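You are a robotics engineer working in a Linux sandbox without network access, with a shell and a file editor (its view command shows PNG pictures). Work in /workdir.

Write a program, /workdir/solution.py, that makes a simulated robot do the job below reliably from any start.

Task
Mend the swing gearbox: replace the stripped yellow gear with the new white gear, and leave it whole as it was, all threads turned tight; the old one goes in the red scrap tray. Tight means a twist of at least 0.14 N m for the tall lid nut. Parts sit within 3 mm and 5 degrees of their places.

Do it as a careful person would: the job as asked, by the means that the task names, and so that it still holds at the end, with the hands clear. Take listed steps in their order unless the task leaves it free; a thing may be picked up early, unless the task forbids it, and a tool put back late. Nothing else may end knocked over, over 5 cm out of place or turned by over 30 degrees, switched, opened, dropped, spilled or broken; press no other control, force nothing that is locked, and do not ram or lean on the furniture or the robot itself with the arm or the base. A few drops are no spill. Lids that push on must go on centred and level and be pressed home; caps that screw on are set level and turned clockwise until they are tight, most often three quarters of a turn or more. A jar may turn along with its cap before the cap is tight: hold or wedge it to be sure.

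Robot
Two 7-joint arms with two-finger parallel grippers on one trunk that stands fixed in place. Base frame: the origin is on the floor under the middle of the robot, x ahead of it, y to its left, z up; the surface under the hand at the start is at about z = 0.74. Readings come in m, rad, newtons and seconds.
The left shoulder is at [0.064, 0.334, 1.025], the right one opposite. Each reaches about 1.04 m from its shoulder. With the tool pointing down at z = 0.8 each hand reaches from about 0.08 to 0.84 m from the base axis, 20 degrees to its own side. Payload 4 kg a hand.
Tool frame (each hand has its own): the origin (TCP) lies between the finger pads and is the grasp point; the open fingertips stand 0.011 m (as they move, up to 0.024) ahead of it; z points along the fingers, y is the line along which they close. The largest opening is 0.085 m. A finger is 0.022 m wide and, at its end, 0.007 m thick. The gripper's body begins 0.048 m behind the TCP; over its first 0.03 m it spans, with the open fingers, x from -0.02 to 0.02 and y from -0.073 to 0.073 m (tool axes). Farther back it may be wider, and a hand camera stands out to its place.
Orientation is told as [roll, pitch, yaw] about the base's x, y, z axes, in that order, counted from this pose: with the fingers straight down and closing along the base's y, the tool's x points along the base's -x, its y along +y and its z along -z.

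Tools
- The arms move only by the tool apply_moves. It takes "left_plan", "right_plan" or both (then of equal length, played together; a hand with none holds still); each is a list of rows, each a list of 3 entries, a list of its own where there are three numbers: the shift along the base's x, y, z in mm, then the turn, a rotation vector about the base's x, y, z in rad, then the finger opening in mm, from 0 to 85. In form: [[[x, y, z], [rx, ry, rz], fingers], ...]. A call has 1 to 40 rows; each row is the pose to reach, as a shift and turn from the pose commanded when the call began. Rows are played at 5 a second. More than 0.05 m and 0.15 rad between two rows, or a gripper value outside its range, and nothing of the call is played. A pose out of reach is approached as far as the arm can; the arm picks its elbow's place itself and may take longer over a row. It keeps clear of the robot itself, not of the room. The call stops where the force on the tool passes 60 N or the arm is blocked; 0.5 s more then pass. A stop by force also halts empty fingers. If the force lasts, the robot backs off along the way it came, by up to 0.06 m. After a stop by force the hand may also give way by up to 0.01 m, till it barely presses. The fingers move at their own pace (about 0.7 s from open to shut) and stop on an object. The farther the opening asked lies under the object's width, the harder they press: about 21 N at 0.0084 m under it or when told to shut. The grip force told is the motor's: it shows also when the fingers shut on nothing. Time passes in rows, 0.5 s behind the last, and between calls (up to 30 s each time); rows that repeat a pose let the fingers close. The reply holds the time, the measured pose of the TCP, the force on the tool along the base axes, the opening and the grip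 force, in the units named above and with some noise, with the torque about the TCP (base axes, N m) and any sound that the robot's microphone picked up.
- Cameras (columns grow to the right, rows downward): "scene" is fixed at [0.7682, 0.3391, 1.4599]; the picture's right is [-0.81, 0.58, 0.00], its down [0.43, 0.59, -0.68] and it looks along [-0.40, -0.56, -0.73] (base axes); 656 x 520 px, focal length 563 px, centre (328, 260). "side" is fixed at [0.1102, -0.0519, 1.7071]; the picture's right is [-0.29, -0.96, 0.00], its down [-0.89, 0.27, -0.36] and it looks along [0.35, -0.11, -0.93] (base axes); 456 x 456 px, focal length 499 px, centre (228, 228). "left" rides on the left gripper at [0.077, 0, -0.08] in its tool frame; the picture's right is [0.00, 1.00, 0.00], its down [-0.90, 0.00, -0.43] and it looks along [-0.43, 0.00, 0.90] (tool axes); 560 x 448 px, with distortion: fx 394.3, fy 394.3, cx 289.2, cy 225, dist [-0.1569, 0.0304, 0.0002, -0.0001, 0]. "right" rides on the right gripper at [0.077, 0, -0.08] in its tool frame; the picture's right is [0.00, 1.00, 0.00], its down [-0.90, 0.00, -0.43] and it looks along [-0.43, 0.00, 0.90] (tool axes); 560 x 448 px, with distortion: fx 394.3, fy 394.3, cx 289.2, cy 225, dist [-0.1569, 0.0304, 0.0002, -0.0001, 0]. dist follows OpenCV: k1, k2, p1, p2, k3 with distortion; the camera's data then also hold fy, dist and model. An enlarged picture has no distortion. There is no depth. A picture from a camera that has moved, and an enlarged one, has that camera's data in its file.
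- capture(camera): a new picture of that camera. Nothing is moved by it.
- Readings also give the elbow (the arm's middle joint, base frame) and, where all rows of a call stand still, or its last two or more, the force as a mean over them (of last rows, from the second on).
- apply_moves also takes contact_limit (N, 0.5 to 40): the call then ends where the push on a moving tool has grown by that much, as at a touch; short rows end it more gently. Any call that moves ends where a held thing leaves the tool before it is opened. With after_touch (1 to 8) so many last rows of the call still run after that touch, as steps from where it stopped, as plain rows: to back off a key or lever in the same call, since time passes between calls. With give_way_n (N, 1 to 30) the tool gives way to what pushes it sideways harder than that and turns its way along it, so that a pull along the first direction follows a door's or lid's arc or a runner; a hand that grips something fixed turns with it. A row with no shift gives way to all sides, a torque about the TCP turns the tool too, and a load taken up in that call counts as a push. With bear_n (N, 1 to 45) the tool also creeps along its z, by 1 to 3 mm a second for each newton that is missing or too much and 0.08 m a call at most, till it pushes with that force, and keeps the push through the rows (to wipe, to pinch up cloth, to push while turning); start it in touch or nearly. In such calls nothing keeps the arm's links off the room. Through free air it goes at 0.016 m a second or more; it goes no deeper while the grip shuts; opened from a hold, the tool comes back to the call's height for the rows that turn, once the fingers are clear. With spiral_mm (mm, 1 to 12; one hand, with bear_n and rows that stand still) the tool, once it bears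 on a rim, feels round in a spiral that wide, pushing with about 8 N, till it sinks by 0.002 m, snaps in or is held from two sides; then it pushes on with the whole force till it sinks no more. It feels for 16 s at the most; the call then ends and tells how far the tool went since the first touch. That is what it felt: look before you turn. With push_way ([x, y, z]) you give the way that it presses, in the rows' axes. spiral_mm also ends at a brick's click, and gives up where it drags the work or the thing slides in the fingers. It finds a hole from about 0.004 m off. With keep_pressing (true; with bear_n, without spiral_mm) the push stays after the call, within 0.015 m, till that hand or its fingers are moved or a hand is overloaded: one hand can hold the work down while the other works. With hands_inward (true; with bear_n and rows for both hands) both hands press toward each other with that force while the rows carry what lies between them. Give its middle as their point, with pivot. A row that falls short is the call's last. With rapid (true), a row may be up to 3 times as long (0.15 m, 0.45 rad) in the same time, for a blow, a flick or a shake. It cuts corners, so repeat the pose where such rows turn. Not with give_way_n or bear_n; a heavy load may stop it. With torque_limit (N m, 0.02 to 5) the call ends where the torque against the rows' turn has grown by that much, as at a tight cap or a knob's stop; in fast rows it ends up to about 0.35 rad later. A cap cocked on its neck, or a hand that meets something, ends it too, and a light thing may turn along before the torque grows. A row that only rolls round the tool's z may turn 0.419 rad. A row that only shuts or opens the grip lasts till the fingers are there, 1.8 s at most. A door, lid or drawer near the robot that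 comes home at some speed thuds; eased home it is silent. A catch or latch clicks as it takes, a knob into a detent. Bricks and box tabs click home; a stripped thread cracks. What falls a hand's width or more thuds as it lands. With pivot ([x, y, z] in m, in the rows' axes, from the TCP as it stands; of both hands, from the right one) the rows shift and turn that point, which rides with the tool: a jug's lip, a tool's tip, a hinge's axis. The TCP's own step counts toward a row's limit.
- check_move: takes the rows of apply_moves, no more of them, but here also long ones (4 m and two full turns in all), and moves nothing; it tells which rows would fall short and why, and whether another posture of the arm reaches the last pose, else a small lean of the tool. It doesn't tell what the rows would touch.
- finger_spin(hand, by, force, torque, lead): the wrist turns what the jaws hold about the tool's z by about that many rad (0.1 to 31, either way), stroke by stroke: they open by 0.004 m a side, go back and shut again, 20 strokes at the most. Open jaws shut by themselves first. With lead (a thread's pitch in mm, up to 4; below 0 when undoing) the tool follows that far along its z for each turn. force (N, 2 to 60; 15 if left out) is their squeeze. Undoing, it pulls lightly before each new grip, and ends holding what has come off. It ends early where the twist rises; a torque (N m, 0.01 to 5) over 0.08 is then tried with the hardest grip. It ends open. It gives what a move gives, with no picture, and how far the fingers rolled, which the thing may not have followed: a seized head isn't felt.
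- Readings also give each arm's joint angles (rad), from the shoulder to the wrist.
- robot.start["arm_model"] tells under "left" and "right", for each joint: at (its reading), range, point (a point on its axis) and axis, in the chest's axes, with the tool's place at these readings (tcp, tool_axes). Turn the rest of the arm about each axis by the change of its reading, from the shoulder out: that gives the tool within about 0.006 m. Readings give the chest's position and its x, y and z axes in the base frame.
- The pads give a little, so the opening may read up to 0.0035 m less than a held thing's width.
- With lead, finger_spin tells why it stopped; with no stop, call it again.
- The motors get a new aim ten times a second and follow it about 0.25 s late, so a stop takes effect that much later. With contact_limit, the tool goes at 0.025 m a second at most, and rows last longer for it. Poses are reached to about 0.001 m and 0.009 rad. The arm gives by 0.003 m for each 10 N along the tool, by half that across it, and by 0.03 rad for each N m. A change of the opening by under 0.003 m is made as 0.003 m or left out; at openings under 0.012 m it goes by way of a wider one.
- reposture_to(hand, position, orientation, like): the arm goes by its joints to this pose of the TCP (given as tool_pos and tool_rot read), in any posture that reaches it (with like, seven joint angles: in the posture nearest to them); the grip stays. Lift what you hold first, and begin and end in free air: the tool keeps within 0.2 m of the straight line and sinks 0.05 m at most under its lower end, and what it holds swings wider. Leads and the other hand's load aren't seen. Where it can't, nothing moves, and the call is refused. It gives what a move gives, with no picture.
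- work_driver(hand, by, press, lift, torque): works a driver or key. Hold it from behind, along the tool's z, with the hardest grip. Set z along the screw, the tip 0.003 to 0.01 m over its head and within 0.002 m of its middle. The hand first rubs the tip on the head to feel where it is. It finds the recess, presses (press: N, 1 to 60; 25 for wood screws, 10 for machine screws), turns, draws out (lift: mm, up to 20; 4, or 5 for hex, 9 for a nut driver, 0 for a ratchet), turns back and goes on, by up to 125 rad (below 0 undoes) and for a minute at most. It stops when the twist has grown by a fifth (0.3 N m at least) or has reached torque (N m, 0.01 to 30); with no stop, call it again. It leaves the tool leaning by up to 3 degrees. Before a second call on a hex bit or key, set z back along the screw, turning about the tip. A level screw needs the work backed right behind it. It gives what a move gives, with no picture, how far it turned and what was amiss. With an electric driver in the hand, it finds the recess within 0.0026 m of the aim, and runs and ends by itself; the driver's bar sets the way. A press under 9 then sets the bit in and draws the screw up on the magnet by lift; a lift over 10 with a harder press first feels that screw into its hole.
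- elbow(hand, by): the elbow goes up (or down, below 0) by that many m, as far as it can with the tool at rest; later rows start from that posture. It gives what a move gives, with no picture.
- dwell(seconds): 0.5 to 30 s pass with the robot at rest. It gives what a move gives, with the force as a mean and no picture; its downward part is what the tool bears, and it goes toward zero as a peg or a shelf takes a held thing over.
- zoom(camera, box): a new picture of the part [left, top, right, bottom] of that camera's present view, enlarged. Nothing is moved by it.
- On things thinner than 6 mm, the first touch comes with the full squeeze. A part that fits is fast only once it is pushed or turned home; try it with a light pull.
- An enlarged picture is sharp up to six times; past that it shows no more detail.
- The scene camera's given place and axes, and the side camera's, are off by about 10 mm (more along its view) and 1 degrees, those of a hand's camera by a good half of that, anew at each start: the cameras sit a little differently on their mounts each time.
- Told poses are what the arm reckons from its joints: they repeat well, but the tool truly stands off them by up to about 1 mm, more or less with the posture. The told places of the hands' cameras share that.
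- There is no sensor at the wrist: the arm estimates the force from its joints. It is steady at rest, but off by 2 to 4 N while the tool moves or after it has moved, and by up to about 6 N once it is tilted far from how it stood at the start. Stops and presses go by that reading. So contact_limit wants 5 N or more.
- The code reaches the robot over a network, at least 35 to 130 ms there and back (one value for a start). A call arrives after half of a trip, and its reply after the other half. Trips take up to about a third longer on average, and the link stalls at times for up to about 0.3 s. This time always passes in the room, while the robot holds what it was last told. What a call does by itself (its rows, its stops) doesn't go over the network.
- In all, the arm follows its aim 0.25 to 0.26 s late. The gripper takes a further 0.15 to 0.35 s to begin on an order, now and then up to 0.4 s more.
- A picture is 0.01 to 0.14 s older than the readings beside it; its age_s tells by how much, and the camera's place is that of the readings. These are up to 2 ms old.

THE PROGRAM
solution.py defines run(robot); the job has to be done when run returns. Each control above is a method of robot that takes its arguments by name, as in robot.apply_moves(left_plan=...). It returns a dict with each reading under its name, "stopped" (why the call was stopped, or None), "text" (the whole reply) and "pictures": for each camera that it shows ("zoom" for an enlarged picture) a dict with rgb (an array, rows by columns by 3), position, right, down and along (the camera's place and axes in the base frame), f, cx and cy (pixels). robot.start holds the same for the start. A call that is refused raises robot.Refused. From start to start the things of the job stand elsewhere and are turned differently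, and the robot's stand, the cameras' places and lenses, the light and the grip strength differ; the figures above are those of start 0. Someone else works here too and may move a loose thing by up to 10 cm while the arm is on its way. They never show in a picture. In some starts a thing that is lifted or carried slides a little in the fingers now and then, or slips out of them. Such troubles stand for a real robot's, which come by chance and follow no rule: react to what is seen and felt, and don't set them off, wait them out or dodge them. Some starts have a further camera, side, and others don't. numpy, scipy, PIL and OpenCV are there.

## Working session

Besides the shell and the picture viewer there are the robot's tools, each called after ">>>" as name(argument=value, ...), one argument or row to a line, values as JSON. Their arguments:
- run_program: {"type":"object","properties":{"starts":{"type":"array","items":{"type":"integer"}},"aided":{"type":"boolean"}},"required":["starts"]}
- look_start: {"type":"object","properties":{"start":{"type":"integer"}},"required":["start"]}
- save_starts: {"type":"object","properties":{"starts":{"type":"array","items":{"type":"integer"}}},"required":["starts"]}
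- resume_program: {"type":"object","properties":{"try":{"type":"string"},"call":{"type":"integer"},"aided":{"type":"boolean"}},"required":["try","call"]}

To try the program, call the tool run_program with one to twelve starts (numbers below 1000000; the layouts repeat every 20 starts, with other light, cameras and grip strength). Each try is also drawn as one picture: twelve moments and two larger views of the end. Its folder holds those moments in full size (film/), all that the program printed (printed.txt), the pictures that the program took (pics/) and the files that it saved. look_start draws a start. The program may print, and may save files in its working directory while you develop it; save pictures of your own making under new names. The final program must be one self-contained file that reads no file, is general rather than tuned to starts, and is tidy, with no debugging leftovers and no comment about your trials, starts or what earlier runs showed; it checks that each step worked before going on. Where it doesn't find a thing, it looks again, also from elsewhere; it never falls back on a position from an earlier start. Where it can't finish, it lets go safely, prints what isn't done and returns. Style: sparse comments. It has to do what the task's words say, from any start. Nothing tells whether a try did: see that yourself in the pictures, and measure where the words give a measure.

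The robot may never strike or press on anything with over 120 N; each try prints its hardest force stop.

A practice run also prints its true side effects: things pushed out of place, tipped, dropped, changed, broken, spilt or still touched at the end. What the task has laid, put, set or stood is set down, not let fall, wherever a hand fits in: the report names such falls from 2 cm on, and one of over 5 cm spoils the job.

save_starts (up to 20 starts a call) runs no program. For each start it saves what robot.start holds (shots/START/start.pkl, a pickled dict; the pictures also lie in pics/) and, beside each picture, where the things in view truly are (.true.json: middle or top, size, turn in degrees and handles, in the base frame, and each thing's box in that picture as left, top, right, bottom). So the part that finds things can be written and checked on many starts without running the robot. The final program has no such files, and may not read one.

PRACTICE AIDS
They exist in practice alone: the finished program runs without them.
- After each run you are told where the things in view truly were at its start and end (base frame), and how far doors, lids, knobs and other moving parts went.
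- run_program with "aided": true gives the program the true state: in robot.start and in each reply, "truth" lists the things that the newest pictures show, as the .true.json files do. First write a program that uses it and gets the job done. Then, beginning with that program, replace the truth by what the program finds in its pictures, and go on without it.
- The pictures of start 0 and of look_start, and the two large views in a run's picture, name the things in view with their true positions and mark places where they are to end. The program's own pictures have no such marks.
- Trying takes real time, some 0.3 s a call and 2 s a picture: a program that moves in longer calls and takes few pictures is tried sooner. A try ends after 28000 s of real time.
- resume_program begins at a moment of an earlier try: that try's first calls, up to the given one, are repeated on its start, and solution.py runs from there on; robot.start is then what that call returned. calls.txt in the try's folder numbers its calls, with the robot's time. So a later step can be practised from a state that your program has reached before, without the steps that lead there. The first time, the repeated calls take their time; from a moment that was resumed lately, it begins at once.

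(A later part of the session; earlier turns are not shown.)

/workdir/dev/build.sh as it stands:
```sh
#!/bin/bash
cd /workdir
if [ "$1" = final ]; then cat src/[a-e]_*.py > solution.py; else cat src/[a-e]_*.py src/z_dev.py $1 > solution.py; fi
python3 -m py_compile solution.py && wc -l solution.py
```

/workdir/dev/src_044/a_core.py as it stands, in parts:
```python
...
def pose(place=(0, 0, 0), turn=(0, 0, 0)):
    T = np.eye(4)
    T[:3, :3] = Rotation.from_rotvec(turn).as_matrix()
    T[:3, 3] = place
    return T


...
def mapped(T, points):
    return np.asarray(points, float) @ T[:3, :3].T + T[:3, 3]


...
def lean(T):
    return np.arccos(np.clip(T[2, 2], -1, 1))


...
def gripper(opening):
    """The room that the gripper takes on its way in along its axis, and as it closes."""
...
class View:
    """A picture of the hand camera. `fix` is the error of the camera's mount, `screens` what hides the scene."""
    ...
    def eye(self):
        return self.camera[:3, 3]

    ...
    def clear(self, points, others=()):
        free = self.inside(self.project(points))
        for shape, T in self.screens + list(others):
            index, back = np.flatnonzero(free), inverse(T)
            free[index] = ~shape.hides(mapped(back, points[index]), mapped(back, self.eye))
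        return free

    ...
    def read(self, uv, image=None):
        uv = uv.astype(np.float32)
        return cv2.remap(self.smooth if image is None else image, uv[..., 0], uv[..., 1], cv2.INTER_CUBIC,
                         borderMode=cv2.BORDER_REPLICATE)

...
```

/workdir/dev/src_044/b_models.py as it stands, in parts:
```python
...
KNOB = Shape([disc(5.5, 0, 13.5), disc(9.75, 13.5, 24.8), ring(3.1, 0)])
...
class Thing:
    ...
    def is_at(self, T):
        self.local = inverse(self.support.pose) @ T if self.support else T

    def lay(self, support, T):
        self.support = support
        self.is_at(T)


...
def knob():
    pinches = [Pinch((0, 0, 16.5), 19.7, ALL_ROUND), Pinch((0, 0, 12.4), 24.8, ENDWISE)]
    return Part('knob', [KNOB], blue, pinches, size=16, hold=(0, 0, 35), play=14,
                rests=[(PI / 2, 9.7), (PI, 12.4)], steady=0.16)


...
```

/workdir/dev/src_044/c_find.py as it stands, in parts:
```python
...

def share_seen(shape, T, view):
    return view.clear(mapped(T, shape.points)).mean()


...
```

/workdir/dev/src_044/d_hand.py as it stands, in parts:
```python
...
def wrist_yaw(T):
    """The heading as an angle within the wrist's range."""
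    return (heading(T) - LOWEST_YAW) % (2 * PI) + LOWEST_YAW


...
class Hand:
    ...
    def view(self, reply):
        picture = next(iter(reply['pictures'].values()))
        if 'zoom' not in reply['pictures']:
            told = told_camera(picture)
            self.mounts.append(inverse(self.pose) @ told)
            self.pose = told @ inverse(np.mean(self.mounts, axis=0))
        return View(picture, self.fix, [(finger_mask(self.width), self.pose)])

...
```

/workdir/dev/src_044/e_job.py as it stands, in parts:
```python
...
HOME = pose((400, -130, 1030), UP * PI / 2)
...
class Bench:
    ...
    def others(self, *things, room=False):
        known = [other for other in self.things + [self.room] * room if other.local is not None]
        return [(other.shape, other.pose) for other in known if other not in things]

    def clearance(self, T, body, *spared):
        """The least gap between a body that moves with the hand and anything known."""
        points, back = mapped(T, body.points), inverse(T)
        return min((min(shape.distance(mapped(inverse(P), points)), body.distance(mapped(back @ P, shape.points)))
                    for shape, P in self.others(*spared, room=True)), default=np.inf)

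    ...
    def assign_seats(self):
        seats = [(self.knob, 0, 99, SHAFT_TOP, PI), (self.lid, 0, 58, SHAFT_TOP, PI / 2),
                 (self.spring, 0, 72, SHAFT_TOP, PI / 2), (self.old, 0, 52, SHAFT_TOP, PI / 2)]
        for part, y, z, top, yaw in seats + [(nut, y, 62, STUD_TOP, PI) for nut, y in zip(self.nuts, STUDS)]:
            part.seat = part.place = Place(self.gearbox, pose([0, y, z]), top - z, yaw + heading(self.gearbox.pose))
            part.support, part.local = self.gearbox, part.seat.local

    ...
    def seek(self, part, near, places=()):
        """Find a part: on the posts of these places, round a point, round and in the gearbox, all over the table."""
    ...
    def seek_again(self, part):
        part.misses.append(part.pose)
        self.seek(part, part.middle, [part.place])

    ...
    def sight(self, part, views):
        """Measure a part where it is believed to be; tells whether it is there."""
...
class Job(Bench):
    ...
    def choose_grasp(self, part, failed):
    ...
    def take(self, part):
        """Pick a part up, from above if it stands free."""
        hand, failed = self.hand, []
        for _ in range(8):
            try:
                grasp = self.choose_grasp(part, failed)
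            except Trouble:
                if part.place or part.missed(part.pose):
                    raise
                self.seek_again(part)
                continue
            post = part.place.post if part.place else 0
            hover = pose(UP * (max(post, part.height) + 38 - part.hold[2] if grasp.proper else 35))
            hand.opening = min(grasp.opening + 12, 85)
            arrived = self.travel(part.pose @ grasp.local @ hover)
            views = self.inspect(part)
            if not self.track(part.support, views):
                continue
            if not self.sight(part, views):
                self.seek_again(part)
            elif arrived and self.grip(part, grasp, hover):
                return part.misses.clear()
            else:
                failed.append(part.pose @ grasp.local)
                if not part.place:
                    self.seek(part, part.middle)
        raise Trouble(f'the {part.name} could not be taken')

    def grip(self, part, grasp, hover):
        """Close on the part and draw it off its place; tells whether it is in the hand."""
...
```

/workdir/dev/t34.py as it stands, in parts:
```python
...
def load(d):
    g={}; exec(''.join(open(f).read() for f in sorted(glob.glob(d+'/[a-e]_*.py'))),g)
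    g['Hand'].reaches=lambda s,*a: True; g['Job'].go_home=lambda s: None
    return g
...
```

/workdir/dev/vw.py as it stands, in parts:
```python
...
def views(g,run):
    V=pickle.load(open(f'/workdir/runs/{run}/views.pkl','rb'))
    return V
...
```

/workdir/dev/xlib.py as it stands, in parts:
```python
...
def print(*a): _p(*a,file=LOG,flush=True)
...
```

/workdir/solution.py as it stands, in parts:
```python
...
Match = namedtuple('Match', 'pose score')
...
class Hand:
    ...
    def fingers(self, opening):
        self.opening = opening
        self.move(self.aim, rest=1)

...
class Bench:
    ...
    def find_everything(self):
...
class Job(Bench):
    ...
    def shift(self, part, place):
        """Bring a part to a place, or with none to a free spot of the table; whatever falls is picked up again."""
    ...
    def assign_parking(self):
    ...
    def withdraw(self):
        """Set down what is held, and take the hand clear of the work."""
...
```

View /tmp/m.png

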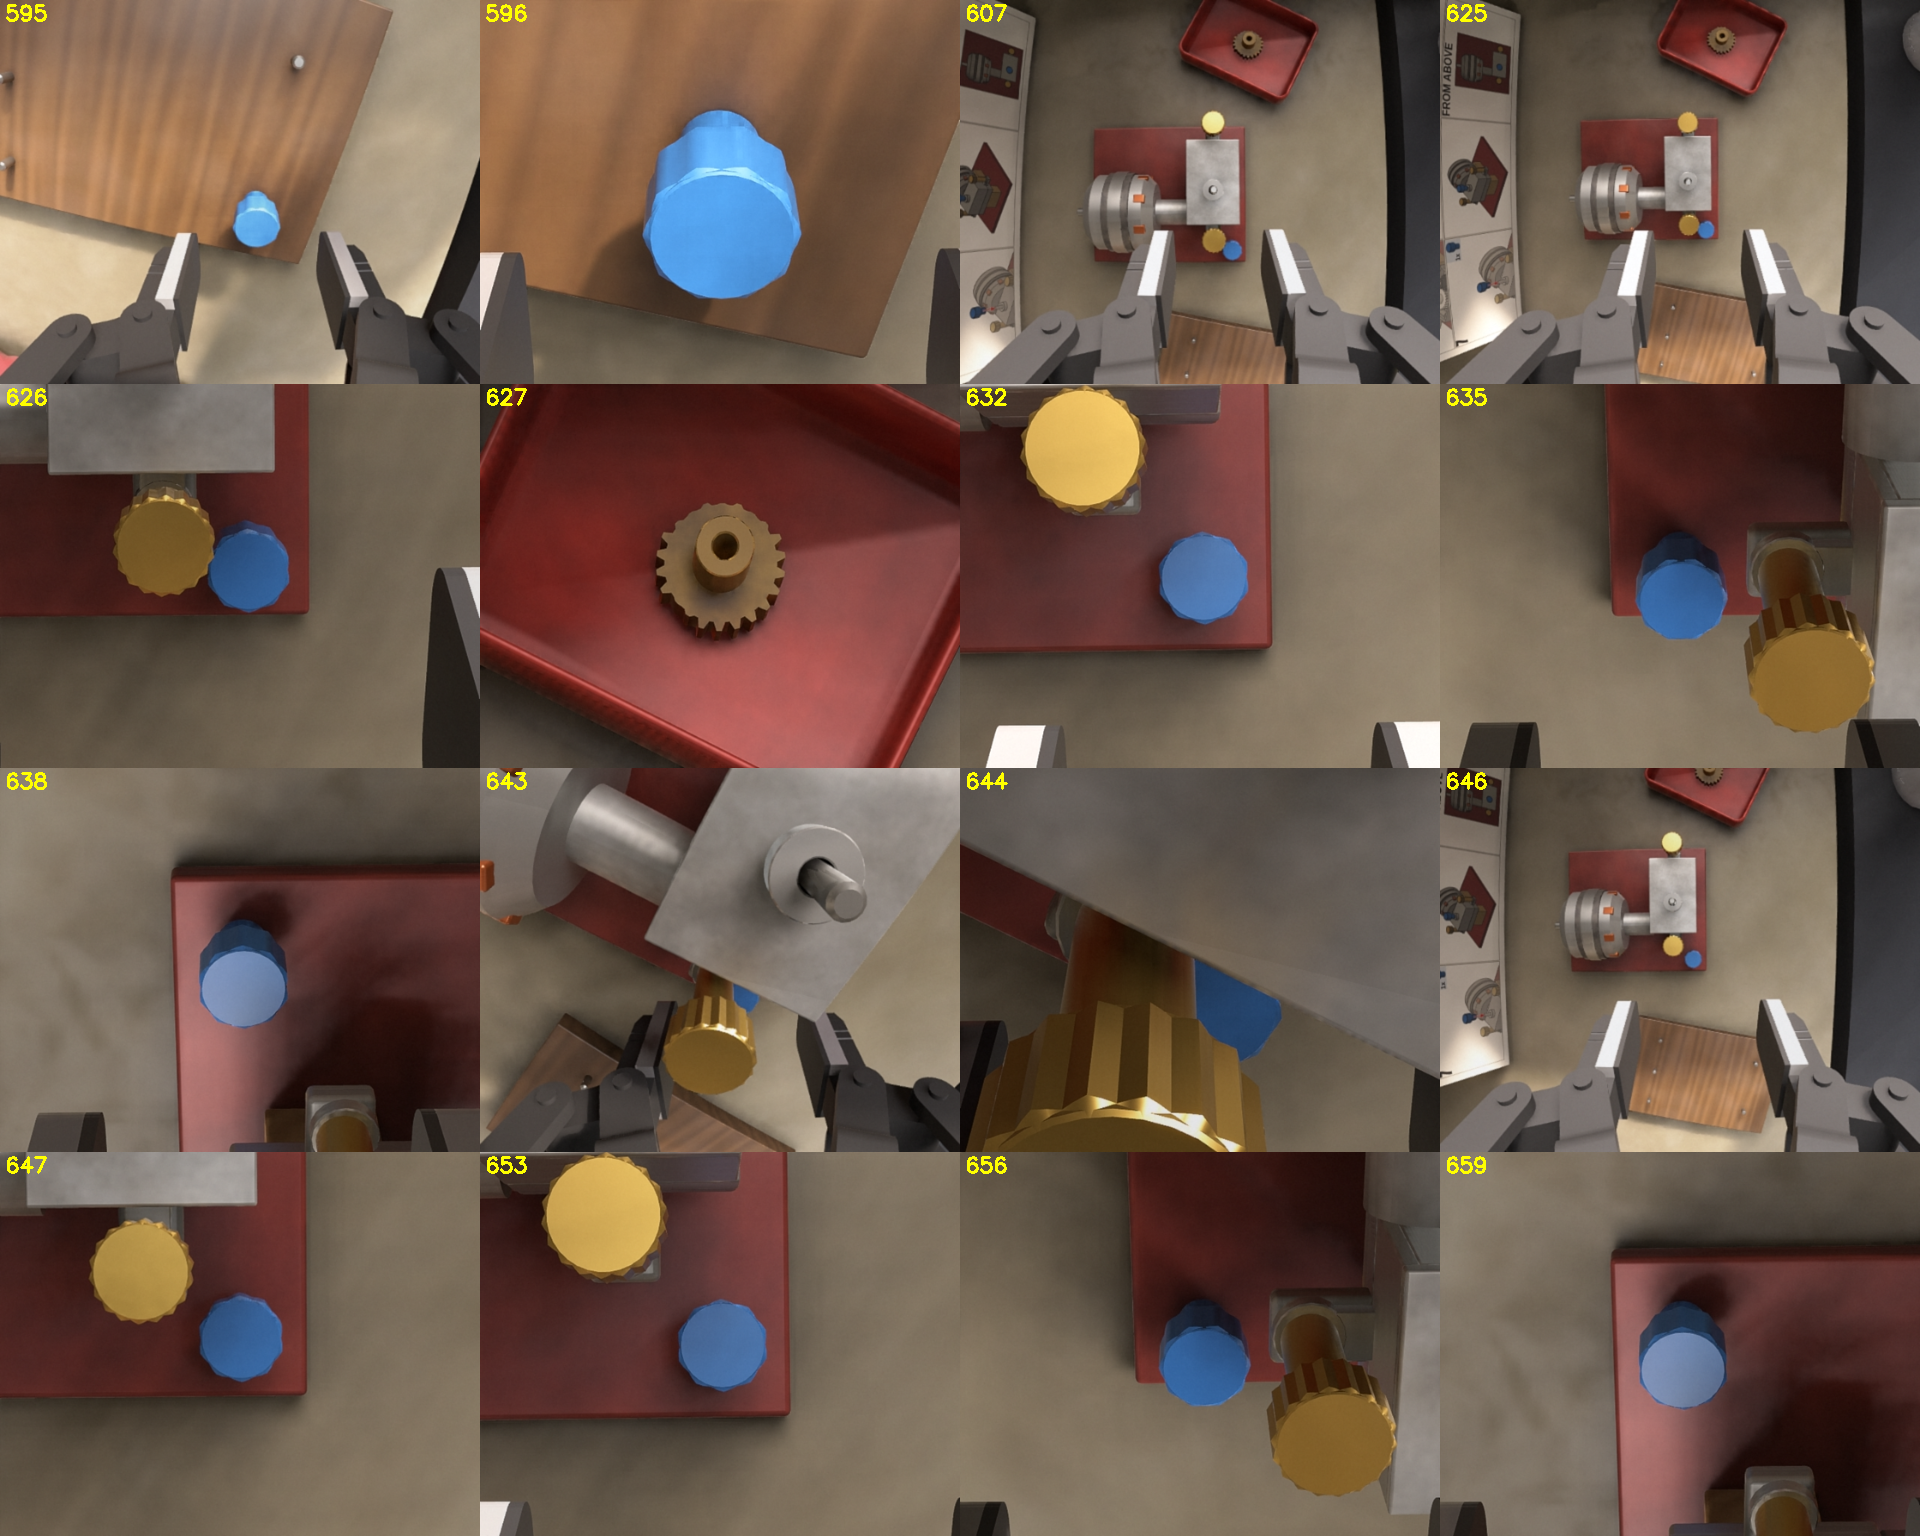

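```bash
cd /workdir; python3 - <<'E'
def sub(p,old,new):
    s=open(p).read(); assert s.count(old)==1,(p,old,s.count(old)); open(p,'w').write(s.replace(old,new))
sub('src/c_find.py',"""def share_seen(shape, T, view):
    return view.clear(mapped(T, shape.points)).mean()""","""def share_seen(shape, T, view, others=()):
    return view.clear(mapped(T, shape.points), others).mean()""")
sub('src/e_job.py',"""            if not self.sight(part, views):
                self.seek_again(part)
            elif arrived and self.grip(part, grasp, hover):
                return part.misses.clear()
            else:
                failed.append(part.pose @ grasp.local)
                if not part.place:
                    self.seek(part, part.middle)
""","""            hidden = not part.place and share_seen(part.shape, part.pose, views[0], self.others(part)) < 0.4
            there = hidden or self.sight(part, views)
            if there and arrived and self.grip(part, grasp, hover):
                return part.misses.clear()
            if there or not part.place:
                failed.append(part.pose @ grasp.local)
            if not there:
                self.seek_again(part)
            elif not part.place:
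                self.seek(part, part.middle)
""")
E
cat > dev/t35.py <<'E'
import sys,glob,json,pickle; import numpy as np,cv2
g={}; exec(''.join(open(f).read() for f in sorted(glob.glob('/workdir/src/[a-e]_*.py'))),g); globals().update({k:v for k,v in g.items() if not k.startswith('__')})
st=pickle.load(open('/workdir/shots/1/start.pkl','rb'))
class R: start=st; Refused=Exception
job=Job(R); V=pickle.load(open('/workdir/runs/043_start144/views.pkl','rb')); th={n:P for n,s,P in V[-1]['things']}
print(th['gearbox'].round(2))
job.gearbox.is_at(th['gearbox']); job.room.is_at(pose(th['gearbox'][:3,3])); job.assign_seats()
job.knob.place=None; job.knob.lay(job.room,pose((370,-89,748)))
for i in (631,634,637,643):
    p=json.load(open(glob.glob(f'/workdir/runs/044_start84/pics/{i}_*.json')[0])); p['rgb']=cv2.imread(glob.glob(f'/workdir/runs/044_start84/pics/{i}_*.png')[0])[...,::-1]
    v=View(p,np.eye(4)); print(i,share_seen(KNOB,job.knob.pose,v,job.others(job.knob)))
g['Hand'].reaches=lambda s,*a: True; g['Job'].go_home=lambda s: None
job.hand.aim=job.hand.pose=HOME; job.hand.wrist=-1.7
q=job.choose_grasp(job.knob,[]); H=job.knob.pose@q.local; print(q.proper,q.width,q.opening,lean(H),wrist_yaw(H),job.clearance(H,gripper(q.opening)))
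E
OMP_NUM_THREADS=1 python3 dev/t35.py
python3 - <<'E'
import glob
for s in range(85,96):
    L=[l.split() for l in open(f'/workdir/runs/044_start{s}/calls.txt') if l.strip()]
    k=''.join({'apply_moves':'m','capture':'c','zoom':'z','reposture_to':'R','finger_spin':'F','check_move':'k'}.get(p[3],'?') for p in L)
    import re
    print(s,len(k),'searches at',[(m.start(),L[m.start()][1]) for m in re.finditer(r'(?:R?m+cz+){3,}(?=m)',k) if m.group().count('c')>=4])
E
```

```text
[[   1.      0.     -0.    390.22]
 [  -0.      1.      0.   -149.92]
 [   0.     -0.      1.    739.75]
 [   0.      0.      0.      1.  ]]
631 1.0
634 1.0
637 1.0
643 0.1028225806451613
True 19.7 33.7 0.0 2.0943951023931953 0.9239470745825589
85 475 searches at [(241, '530.5')]
86 425 searches at []
87 402 searches at []
88 425 searches at []
89 465 searches at [(405, '951.5')]
90 448 searches at []
91 401 searches at []
92 395 searches at []
93 429 searches at []
94 515 searches at [(78, '125.3'), (452, '994.2')]
95 428 searches at []
```

```bash
cd /workdir; cat > /tmp/seq.py <<'E'
import sys,glob,cv2,numpy as np
rows=[]
for a in sys.argv[1:]:
    run,call=a.split(':'); call=int(call)
    L=[l.split() for l in open(f'runs/{run}/calls.txt') if l.strip()]
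    k=sum(p[3] in('capture','zoom') for p in L[:call])
    F=sorted((f for f in glob.glob(f'runs/{run}/pics/*.png') if not f.split('/')[-1].startswith('000')),key=lambda f:int(f.split('/')[-1].split('_')[0]))
    W=[i for i,f in enumerate(F) if 'right' in f]; j=[n for n,i in enumerate(W) if i>=k][0]
    ims=[]
    for d in (-2,-1,0,3,6,8):
        f=F[W[min(j+d,len(W)-1)]]; im=cv2.resize(cv2.imread(f),(320,256)); cv2.putText(im,run[4:]+' '+f.split('/')[-1][:4],(5,18),0,0.55,(0,255,255),2); ims.append(im)
    rows.append(np.hstack(ims))
cv2.imwrite('/tmp/m.png',np.vstack(rows))
E
python3 /tmp/seq.py 044_start85:241 044_start89:405 044_start94:78 044_start94:452; dev/build.sh final
```

```text
1552 solution.py
```

View /tmp/m.png

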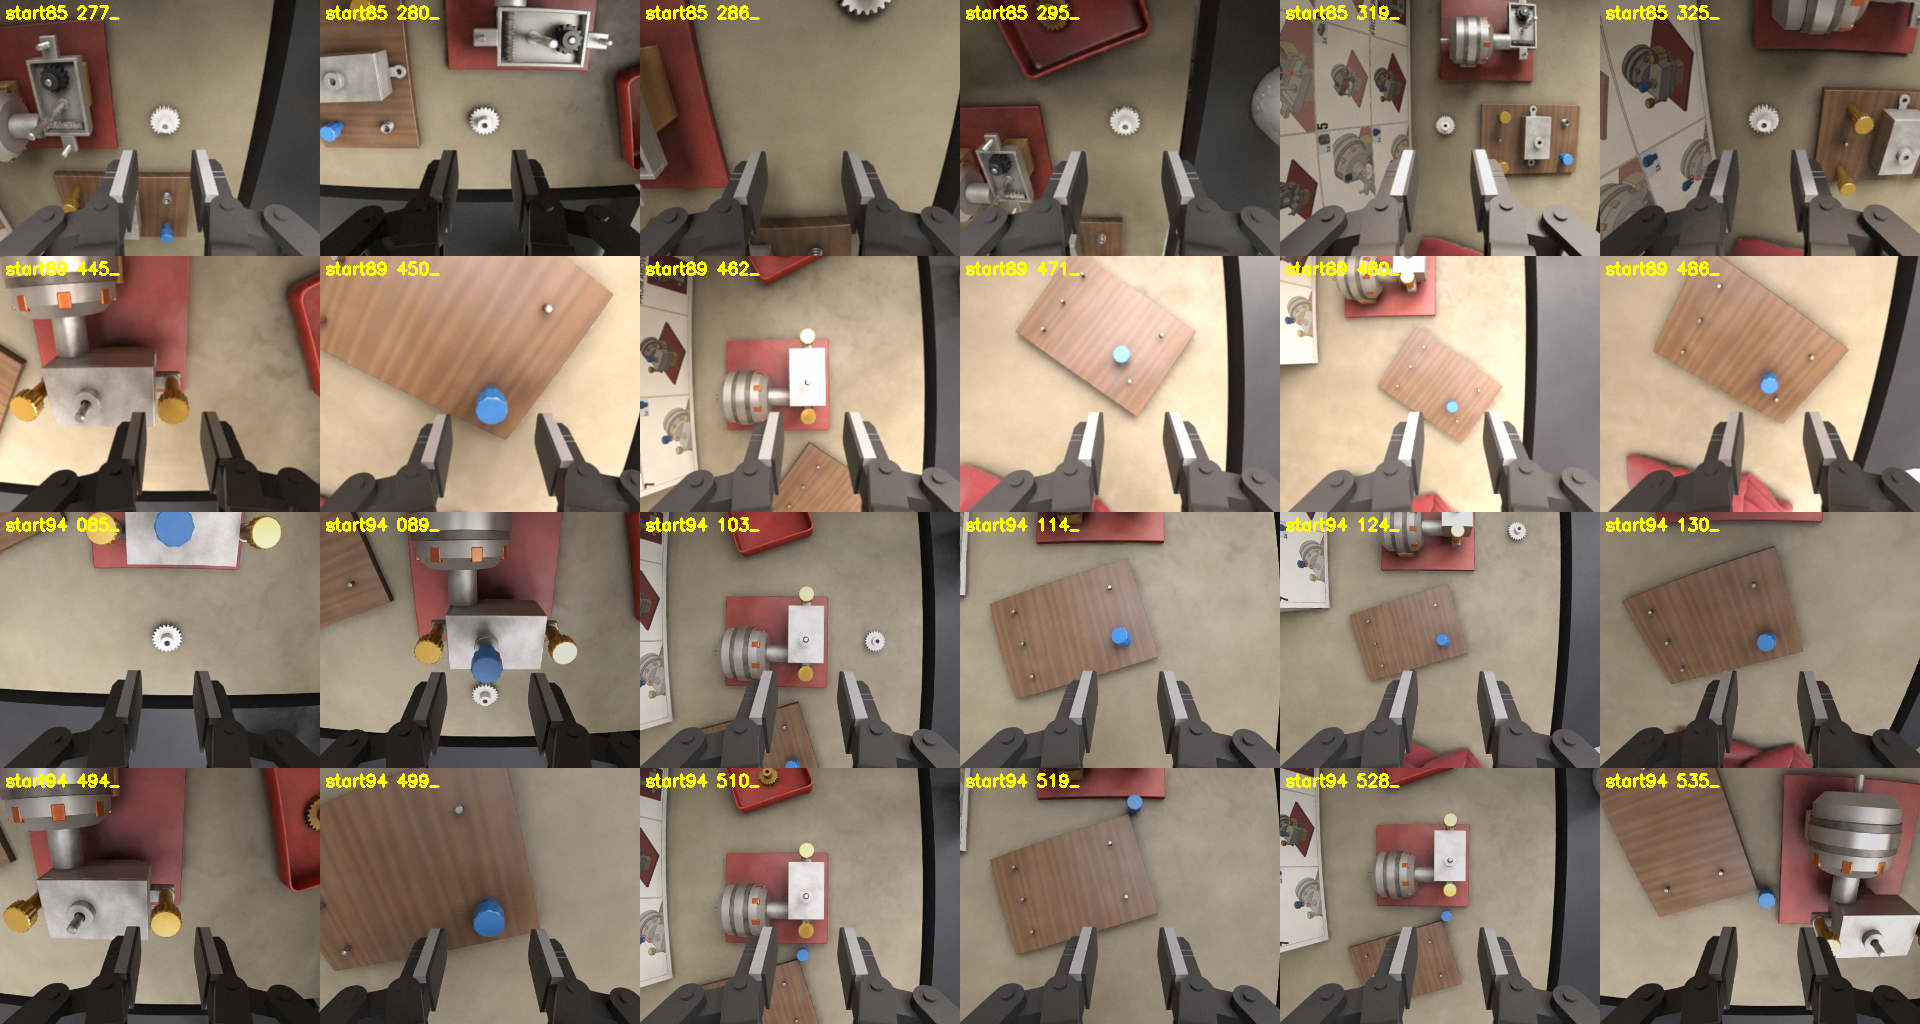

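>>> run_program(
  starts=[84],
)

```text
start 84: the program ran to its end; ended at 1355 s after 645 calls; force stops 0; side effects: none; picture: runs/045_start84/film.png
truly, at the start (base frame, m): new white gear middle [0.251, 0.055, 0.757], turned 151.0 degrees; gearbox lid middle [0.39, -0.157, 0.816], turned -90.0 degrees; tall lid nut middle [0.39, -0.108, 0.822], turned -90.0 degrees; tall lid nut middle [0.39, -0.206, 0.822], turned -90.0 degrees; blue swing knob middle [0.39, -0.15, 0.851], turned -90.0 degrees; scrap top [0.349, -0.318, 0.744], turned -117.0 degrees; table fan motor middle [0.439, -0.147, 0.795], turned -90.0 degrees; gearbox parts board middle [0.36, 0.067, 0.75], turned -102.0 degrees; red scrap tray middle [0.349, -0.318, 0.754], turned -117.0 degrees; gearbox leaflet middle [0.71, -0.158, 0.873], turned -92.0 degrees
truly, at the end (base frame, m): new white gear middle [0.39, -0.15, 0.802], turned 88.0 degrees; gearbox lid middle [0.389, -0.157, 0.817], turned -90.0 degrees; tall lid nut middle [0.39, -0.108, 0.822], turned -69.0 degrees; tall lid nut middle [0.39, -0.206, 0.822], turned 34.0 degrees; blue swing knob middle [0.39, -0.15, 0.851], turned -91.0 degrees; stripped yellow gear middle [0.35, -0.318, 0.754], turned 0.0 degrees; scrap top [0.349, -0.318, 0.744], turned -117.0 degrees; table fan motor middle [0.439, -0.147, 0.795], turned -90.0 degrees; red scrap tray middle [0.349, -0.318, 0.754], turned -117.0 degrees; gearbox parts board middle [0.356, 0.068, 0.75], turned -101.0 degrees; gearbox leaflet middle [0.71, -0.158, 0.873], turned -92.0 degrees; red work shorts middle [0.437, 0.395, 0.767], its own corners (two of the hem, then the upper outer ends) [[0.48, 0.357, 0.741], [0.475, 0.484, 0.741],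 [0.477, 0.425, 0.753], [0.526, 0.395, 0.741]], the middle of its top edge [0.461, 0.536, 0.774], 24% lying open
The gearbox is mended and the old gear is in the tray.
```

```bash
cd /workdir; cat > /tmp/last.py <<'E'
import sys,glob,cv2,numpy as np
run,n=sys.argv[1],int(sys.argv[2])
F=sorted(glob.glob(f'runs/{run}/pics/*_right.png'),key=lambda f:int(f.split('/')[-1].split('_')[0]))[-n:]
ims=[]
for f in F:
    im=cv2.resize(cv2.imread(f),(320,256)); cv2.putText(im,f.split('/')[-1][:4],(5,18),0,0.55,(0,255,255),2); ims.append(im)
while len(ims)%6: ims.append(np.zeros_like(ims[0]))
cv2.imwrite('/tmp/m.png',np.vstack([np.hstack(ims[i:i+6]) for i in range(0,len(ims),6)]))
E
python3 /tmp/last.py 045_start84 18
```

```text
(no output)
```

View /tmp/m.png

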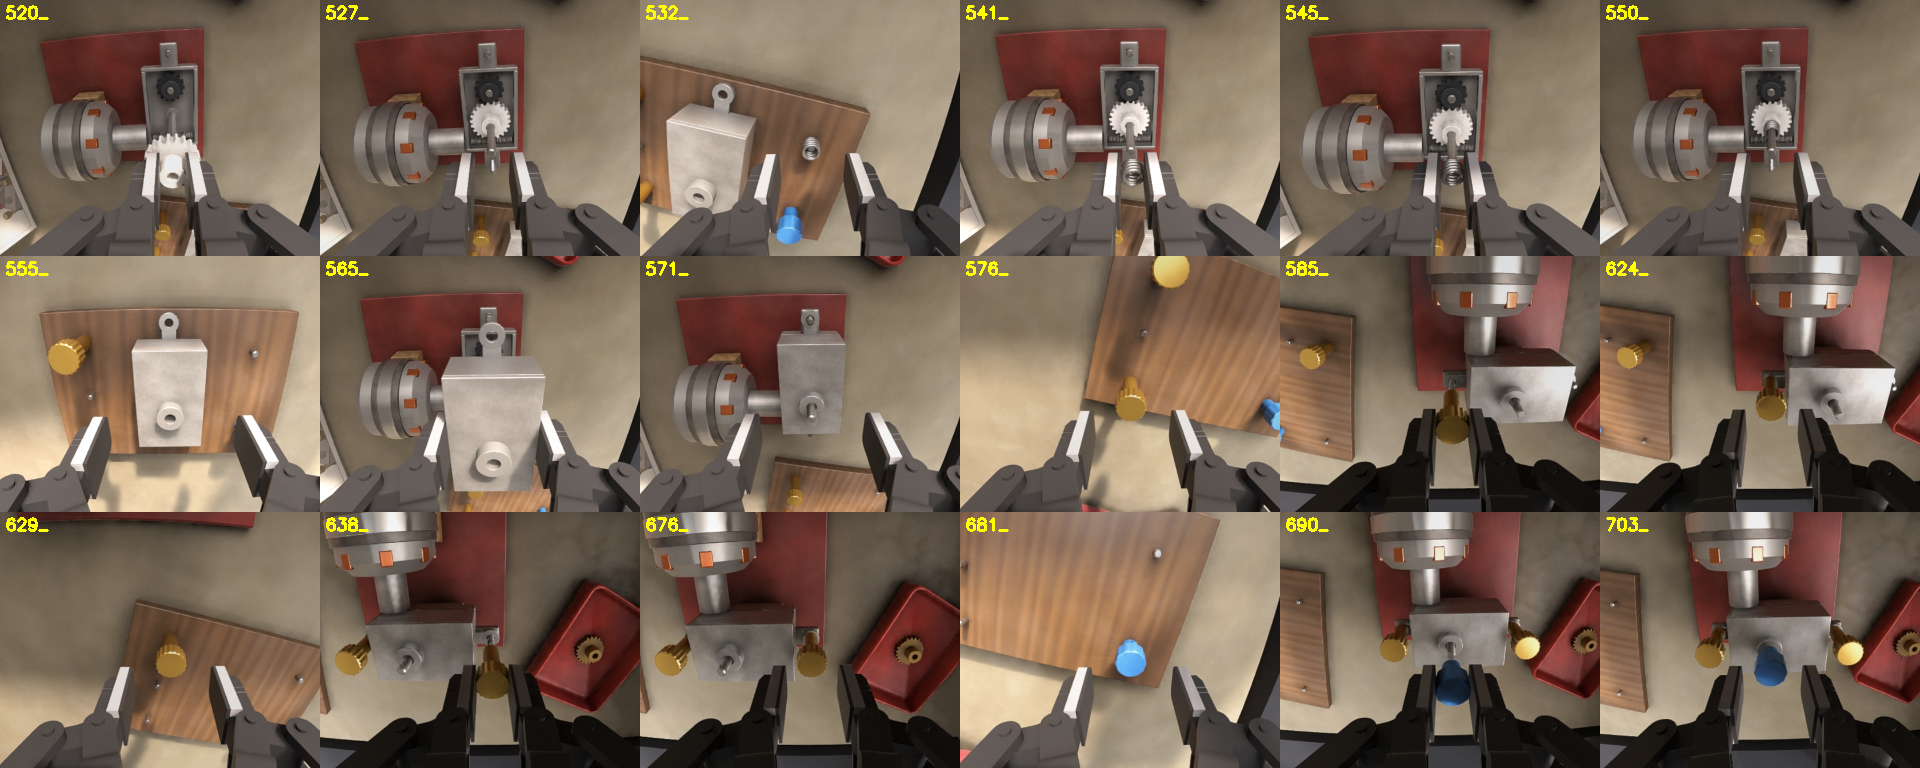

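```bash
cd /workdir; sed -n 544,556p runs/044_start84/calls.txt | tr '\n' ';'; cat > dev/x_knob.py <<'E'


def find_gearbox(views):
    return Match(pose((390, -150, 740)), 1.0)


def run(robot):
    job = Job(robot)
    seek, grip = Job.seek, Job.grip
    Job.seek = lambda s, p, *a: None if p is s.new else seek(s, p, *a)

    def told(s, part, grasp, hover):
        ok = grip(s, part, grasp, hover)
        print('grip', ok, grasp.proper, round(wrist_yaw(s.hand.pose), 2), s.hand.width, s.hand.stopped)
        return ok
    Job.grip = told
    job.hand.fingers(85)
    job.find_everything()
    job.assign_parking()
    job.seek(job.knob, mapped(job.gearbox.pose, (0, 60, 0)))
    print('knob at', job.knob.pose[:3, 3].round(1))
    job.shift(job.knob, job.knob.seat)
    print('done')
    job.withdraw()
E
mkdir -p dev/src_045 && cp src/* dev/src_045/; cat src/[a-e]_*.py dev/x_knob.py > solution.py; python3 -m py_compile solution.py
```

```text
544 1149.9 s apply_moves;545 1150.0 s check_move;546 1153.2 s apply_moves;547 1154.5 s apply_moves;548 1155.3 s apply_moves;549 1159.1 s apply_moves;550 1159.2 s capture;551 1159.3 s zoom;552 1161.3 s apply_moves;553 1161.3 s capture;554 1161.4 s zoom;555 1164.8 s apply_moves;556 1164.9 s capture;
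```

>>> resume_program(
  try="044_start84",
  call=553,
)

```text
start 84: the program ran to its end; ended at 1272 s after 71 calls; force stops 0; side effects: none; picture: runs/046_start84/film.png
truly, at the start (base frame, m): new white gear middle [0.251, 0.055, 0.757], turned 151.0 degrees; gearbox lid middle [0.39, -0.157, 0.816], turned -90.0 degrees; tall lid nut middle [0.39, -0.108, 0.822], turned -90.0 degrees; tall lid nut middle [0.39, -0.206, 0.822], turned -90.0 degrees; blue swing knob middle [0.39, -0.15, 0.851], turned -90.0 degrees; scrap top [0.349, -0.318, 0.744], turned -117.0 degrees; table fan motor middle [0.439, -0.147, 0.795], turned -90.0 degrees; gearbox parts board middle [0.36, 0.067, 0.75], turned -102.0 degrees; red scrap tray middle [0.349, -0.318, 0.754], turned -117.0 degrees; gearbox leaflet middle [0.71, -0.158, 0.873], turned -92.0 degrees
truly, at the end (base frame, m): new white gear middle [0.39, -0.15, 0.802], turned 90.0 degrees; gearbox lid middle [0.39, -0.157, 0.816], turned -90.0 degrees; tall lid nut middle [0.39, -0.108, 0.822], turned -73.0 degrees; tall lid nut middle [0.39, -0.206, 0.822], turned -6.0 degrees; blue swing knob middle [0.39, -0.15, 0.851], turned -78.0 degrees; stripped yellow gear middle [0.349, -0.317, 0.754], turned 1.0 degrees; scrap top [0.349, -0.318, 0.744], turned -117.0 degrees; table fan motor middle [0.439, -0.147, 0.795], turned -90.0 degrees; red scrap tray middle [0.349, -0.318, 0.754], turned -117.0 degrees; gearbox parts board middle [0.36, 0.067, 0.75], turned -102.0 degrees; gearbox leaflet middle [0.71, -0.158, 0.873], turned -92.0 degrees; red work shorts middle [0.437, 0.395, 0.767], its own corners (two of the hem, then the upper outer ends) [[0.48, 0.357, 0.741],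 [0.475, 0.484, 0.741], [0.477, 0.425, 0.753], [0.526, 0.395, 0.741]], the middle of its top edge [0.461, 0.536, 0.774], 24% lying open
knob at [370.6 -88.2 748. ]
grip True True 2.36 19.599999999999998 
done
```

```bash
cd /workdir; dev/build.sh final; grep -c "^def run" solution.py; grep -n "open(\|truth\|pickle\|390, -150" solution.py; awk 'length>120' solution.py | wc -l
```

```text
1552 solution.py
1
0
```

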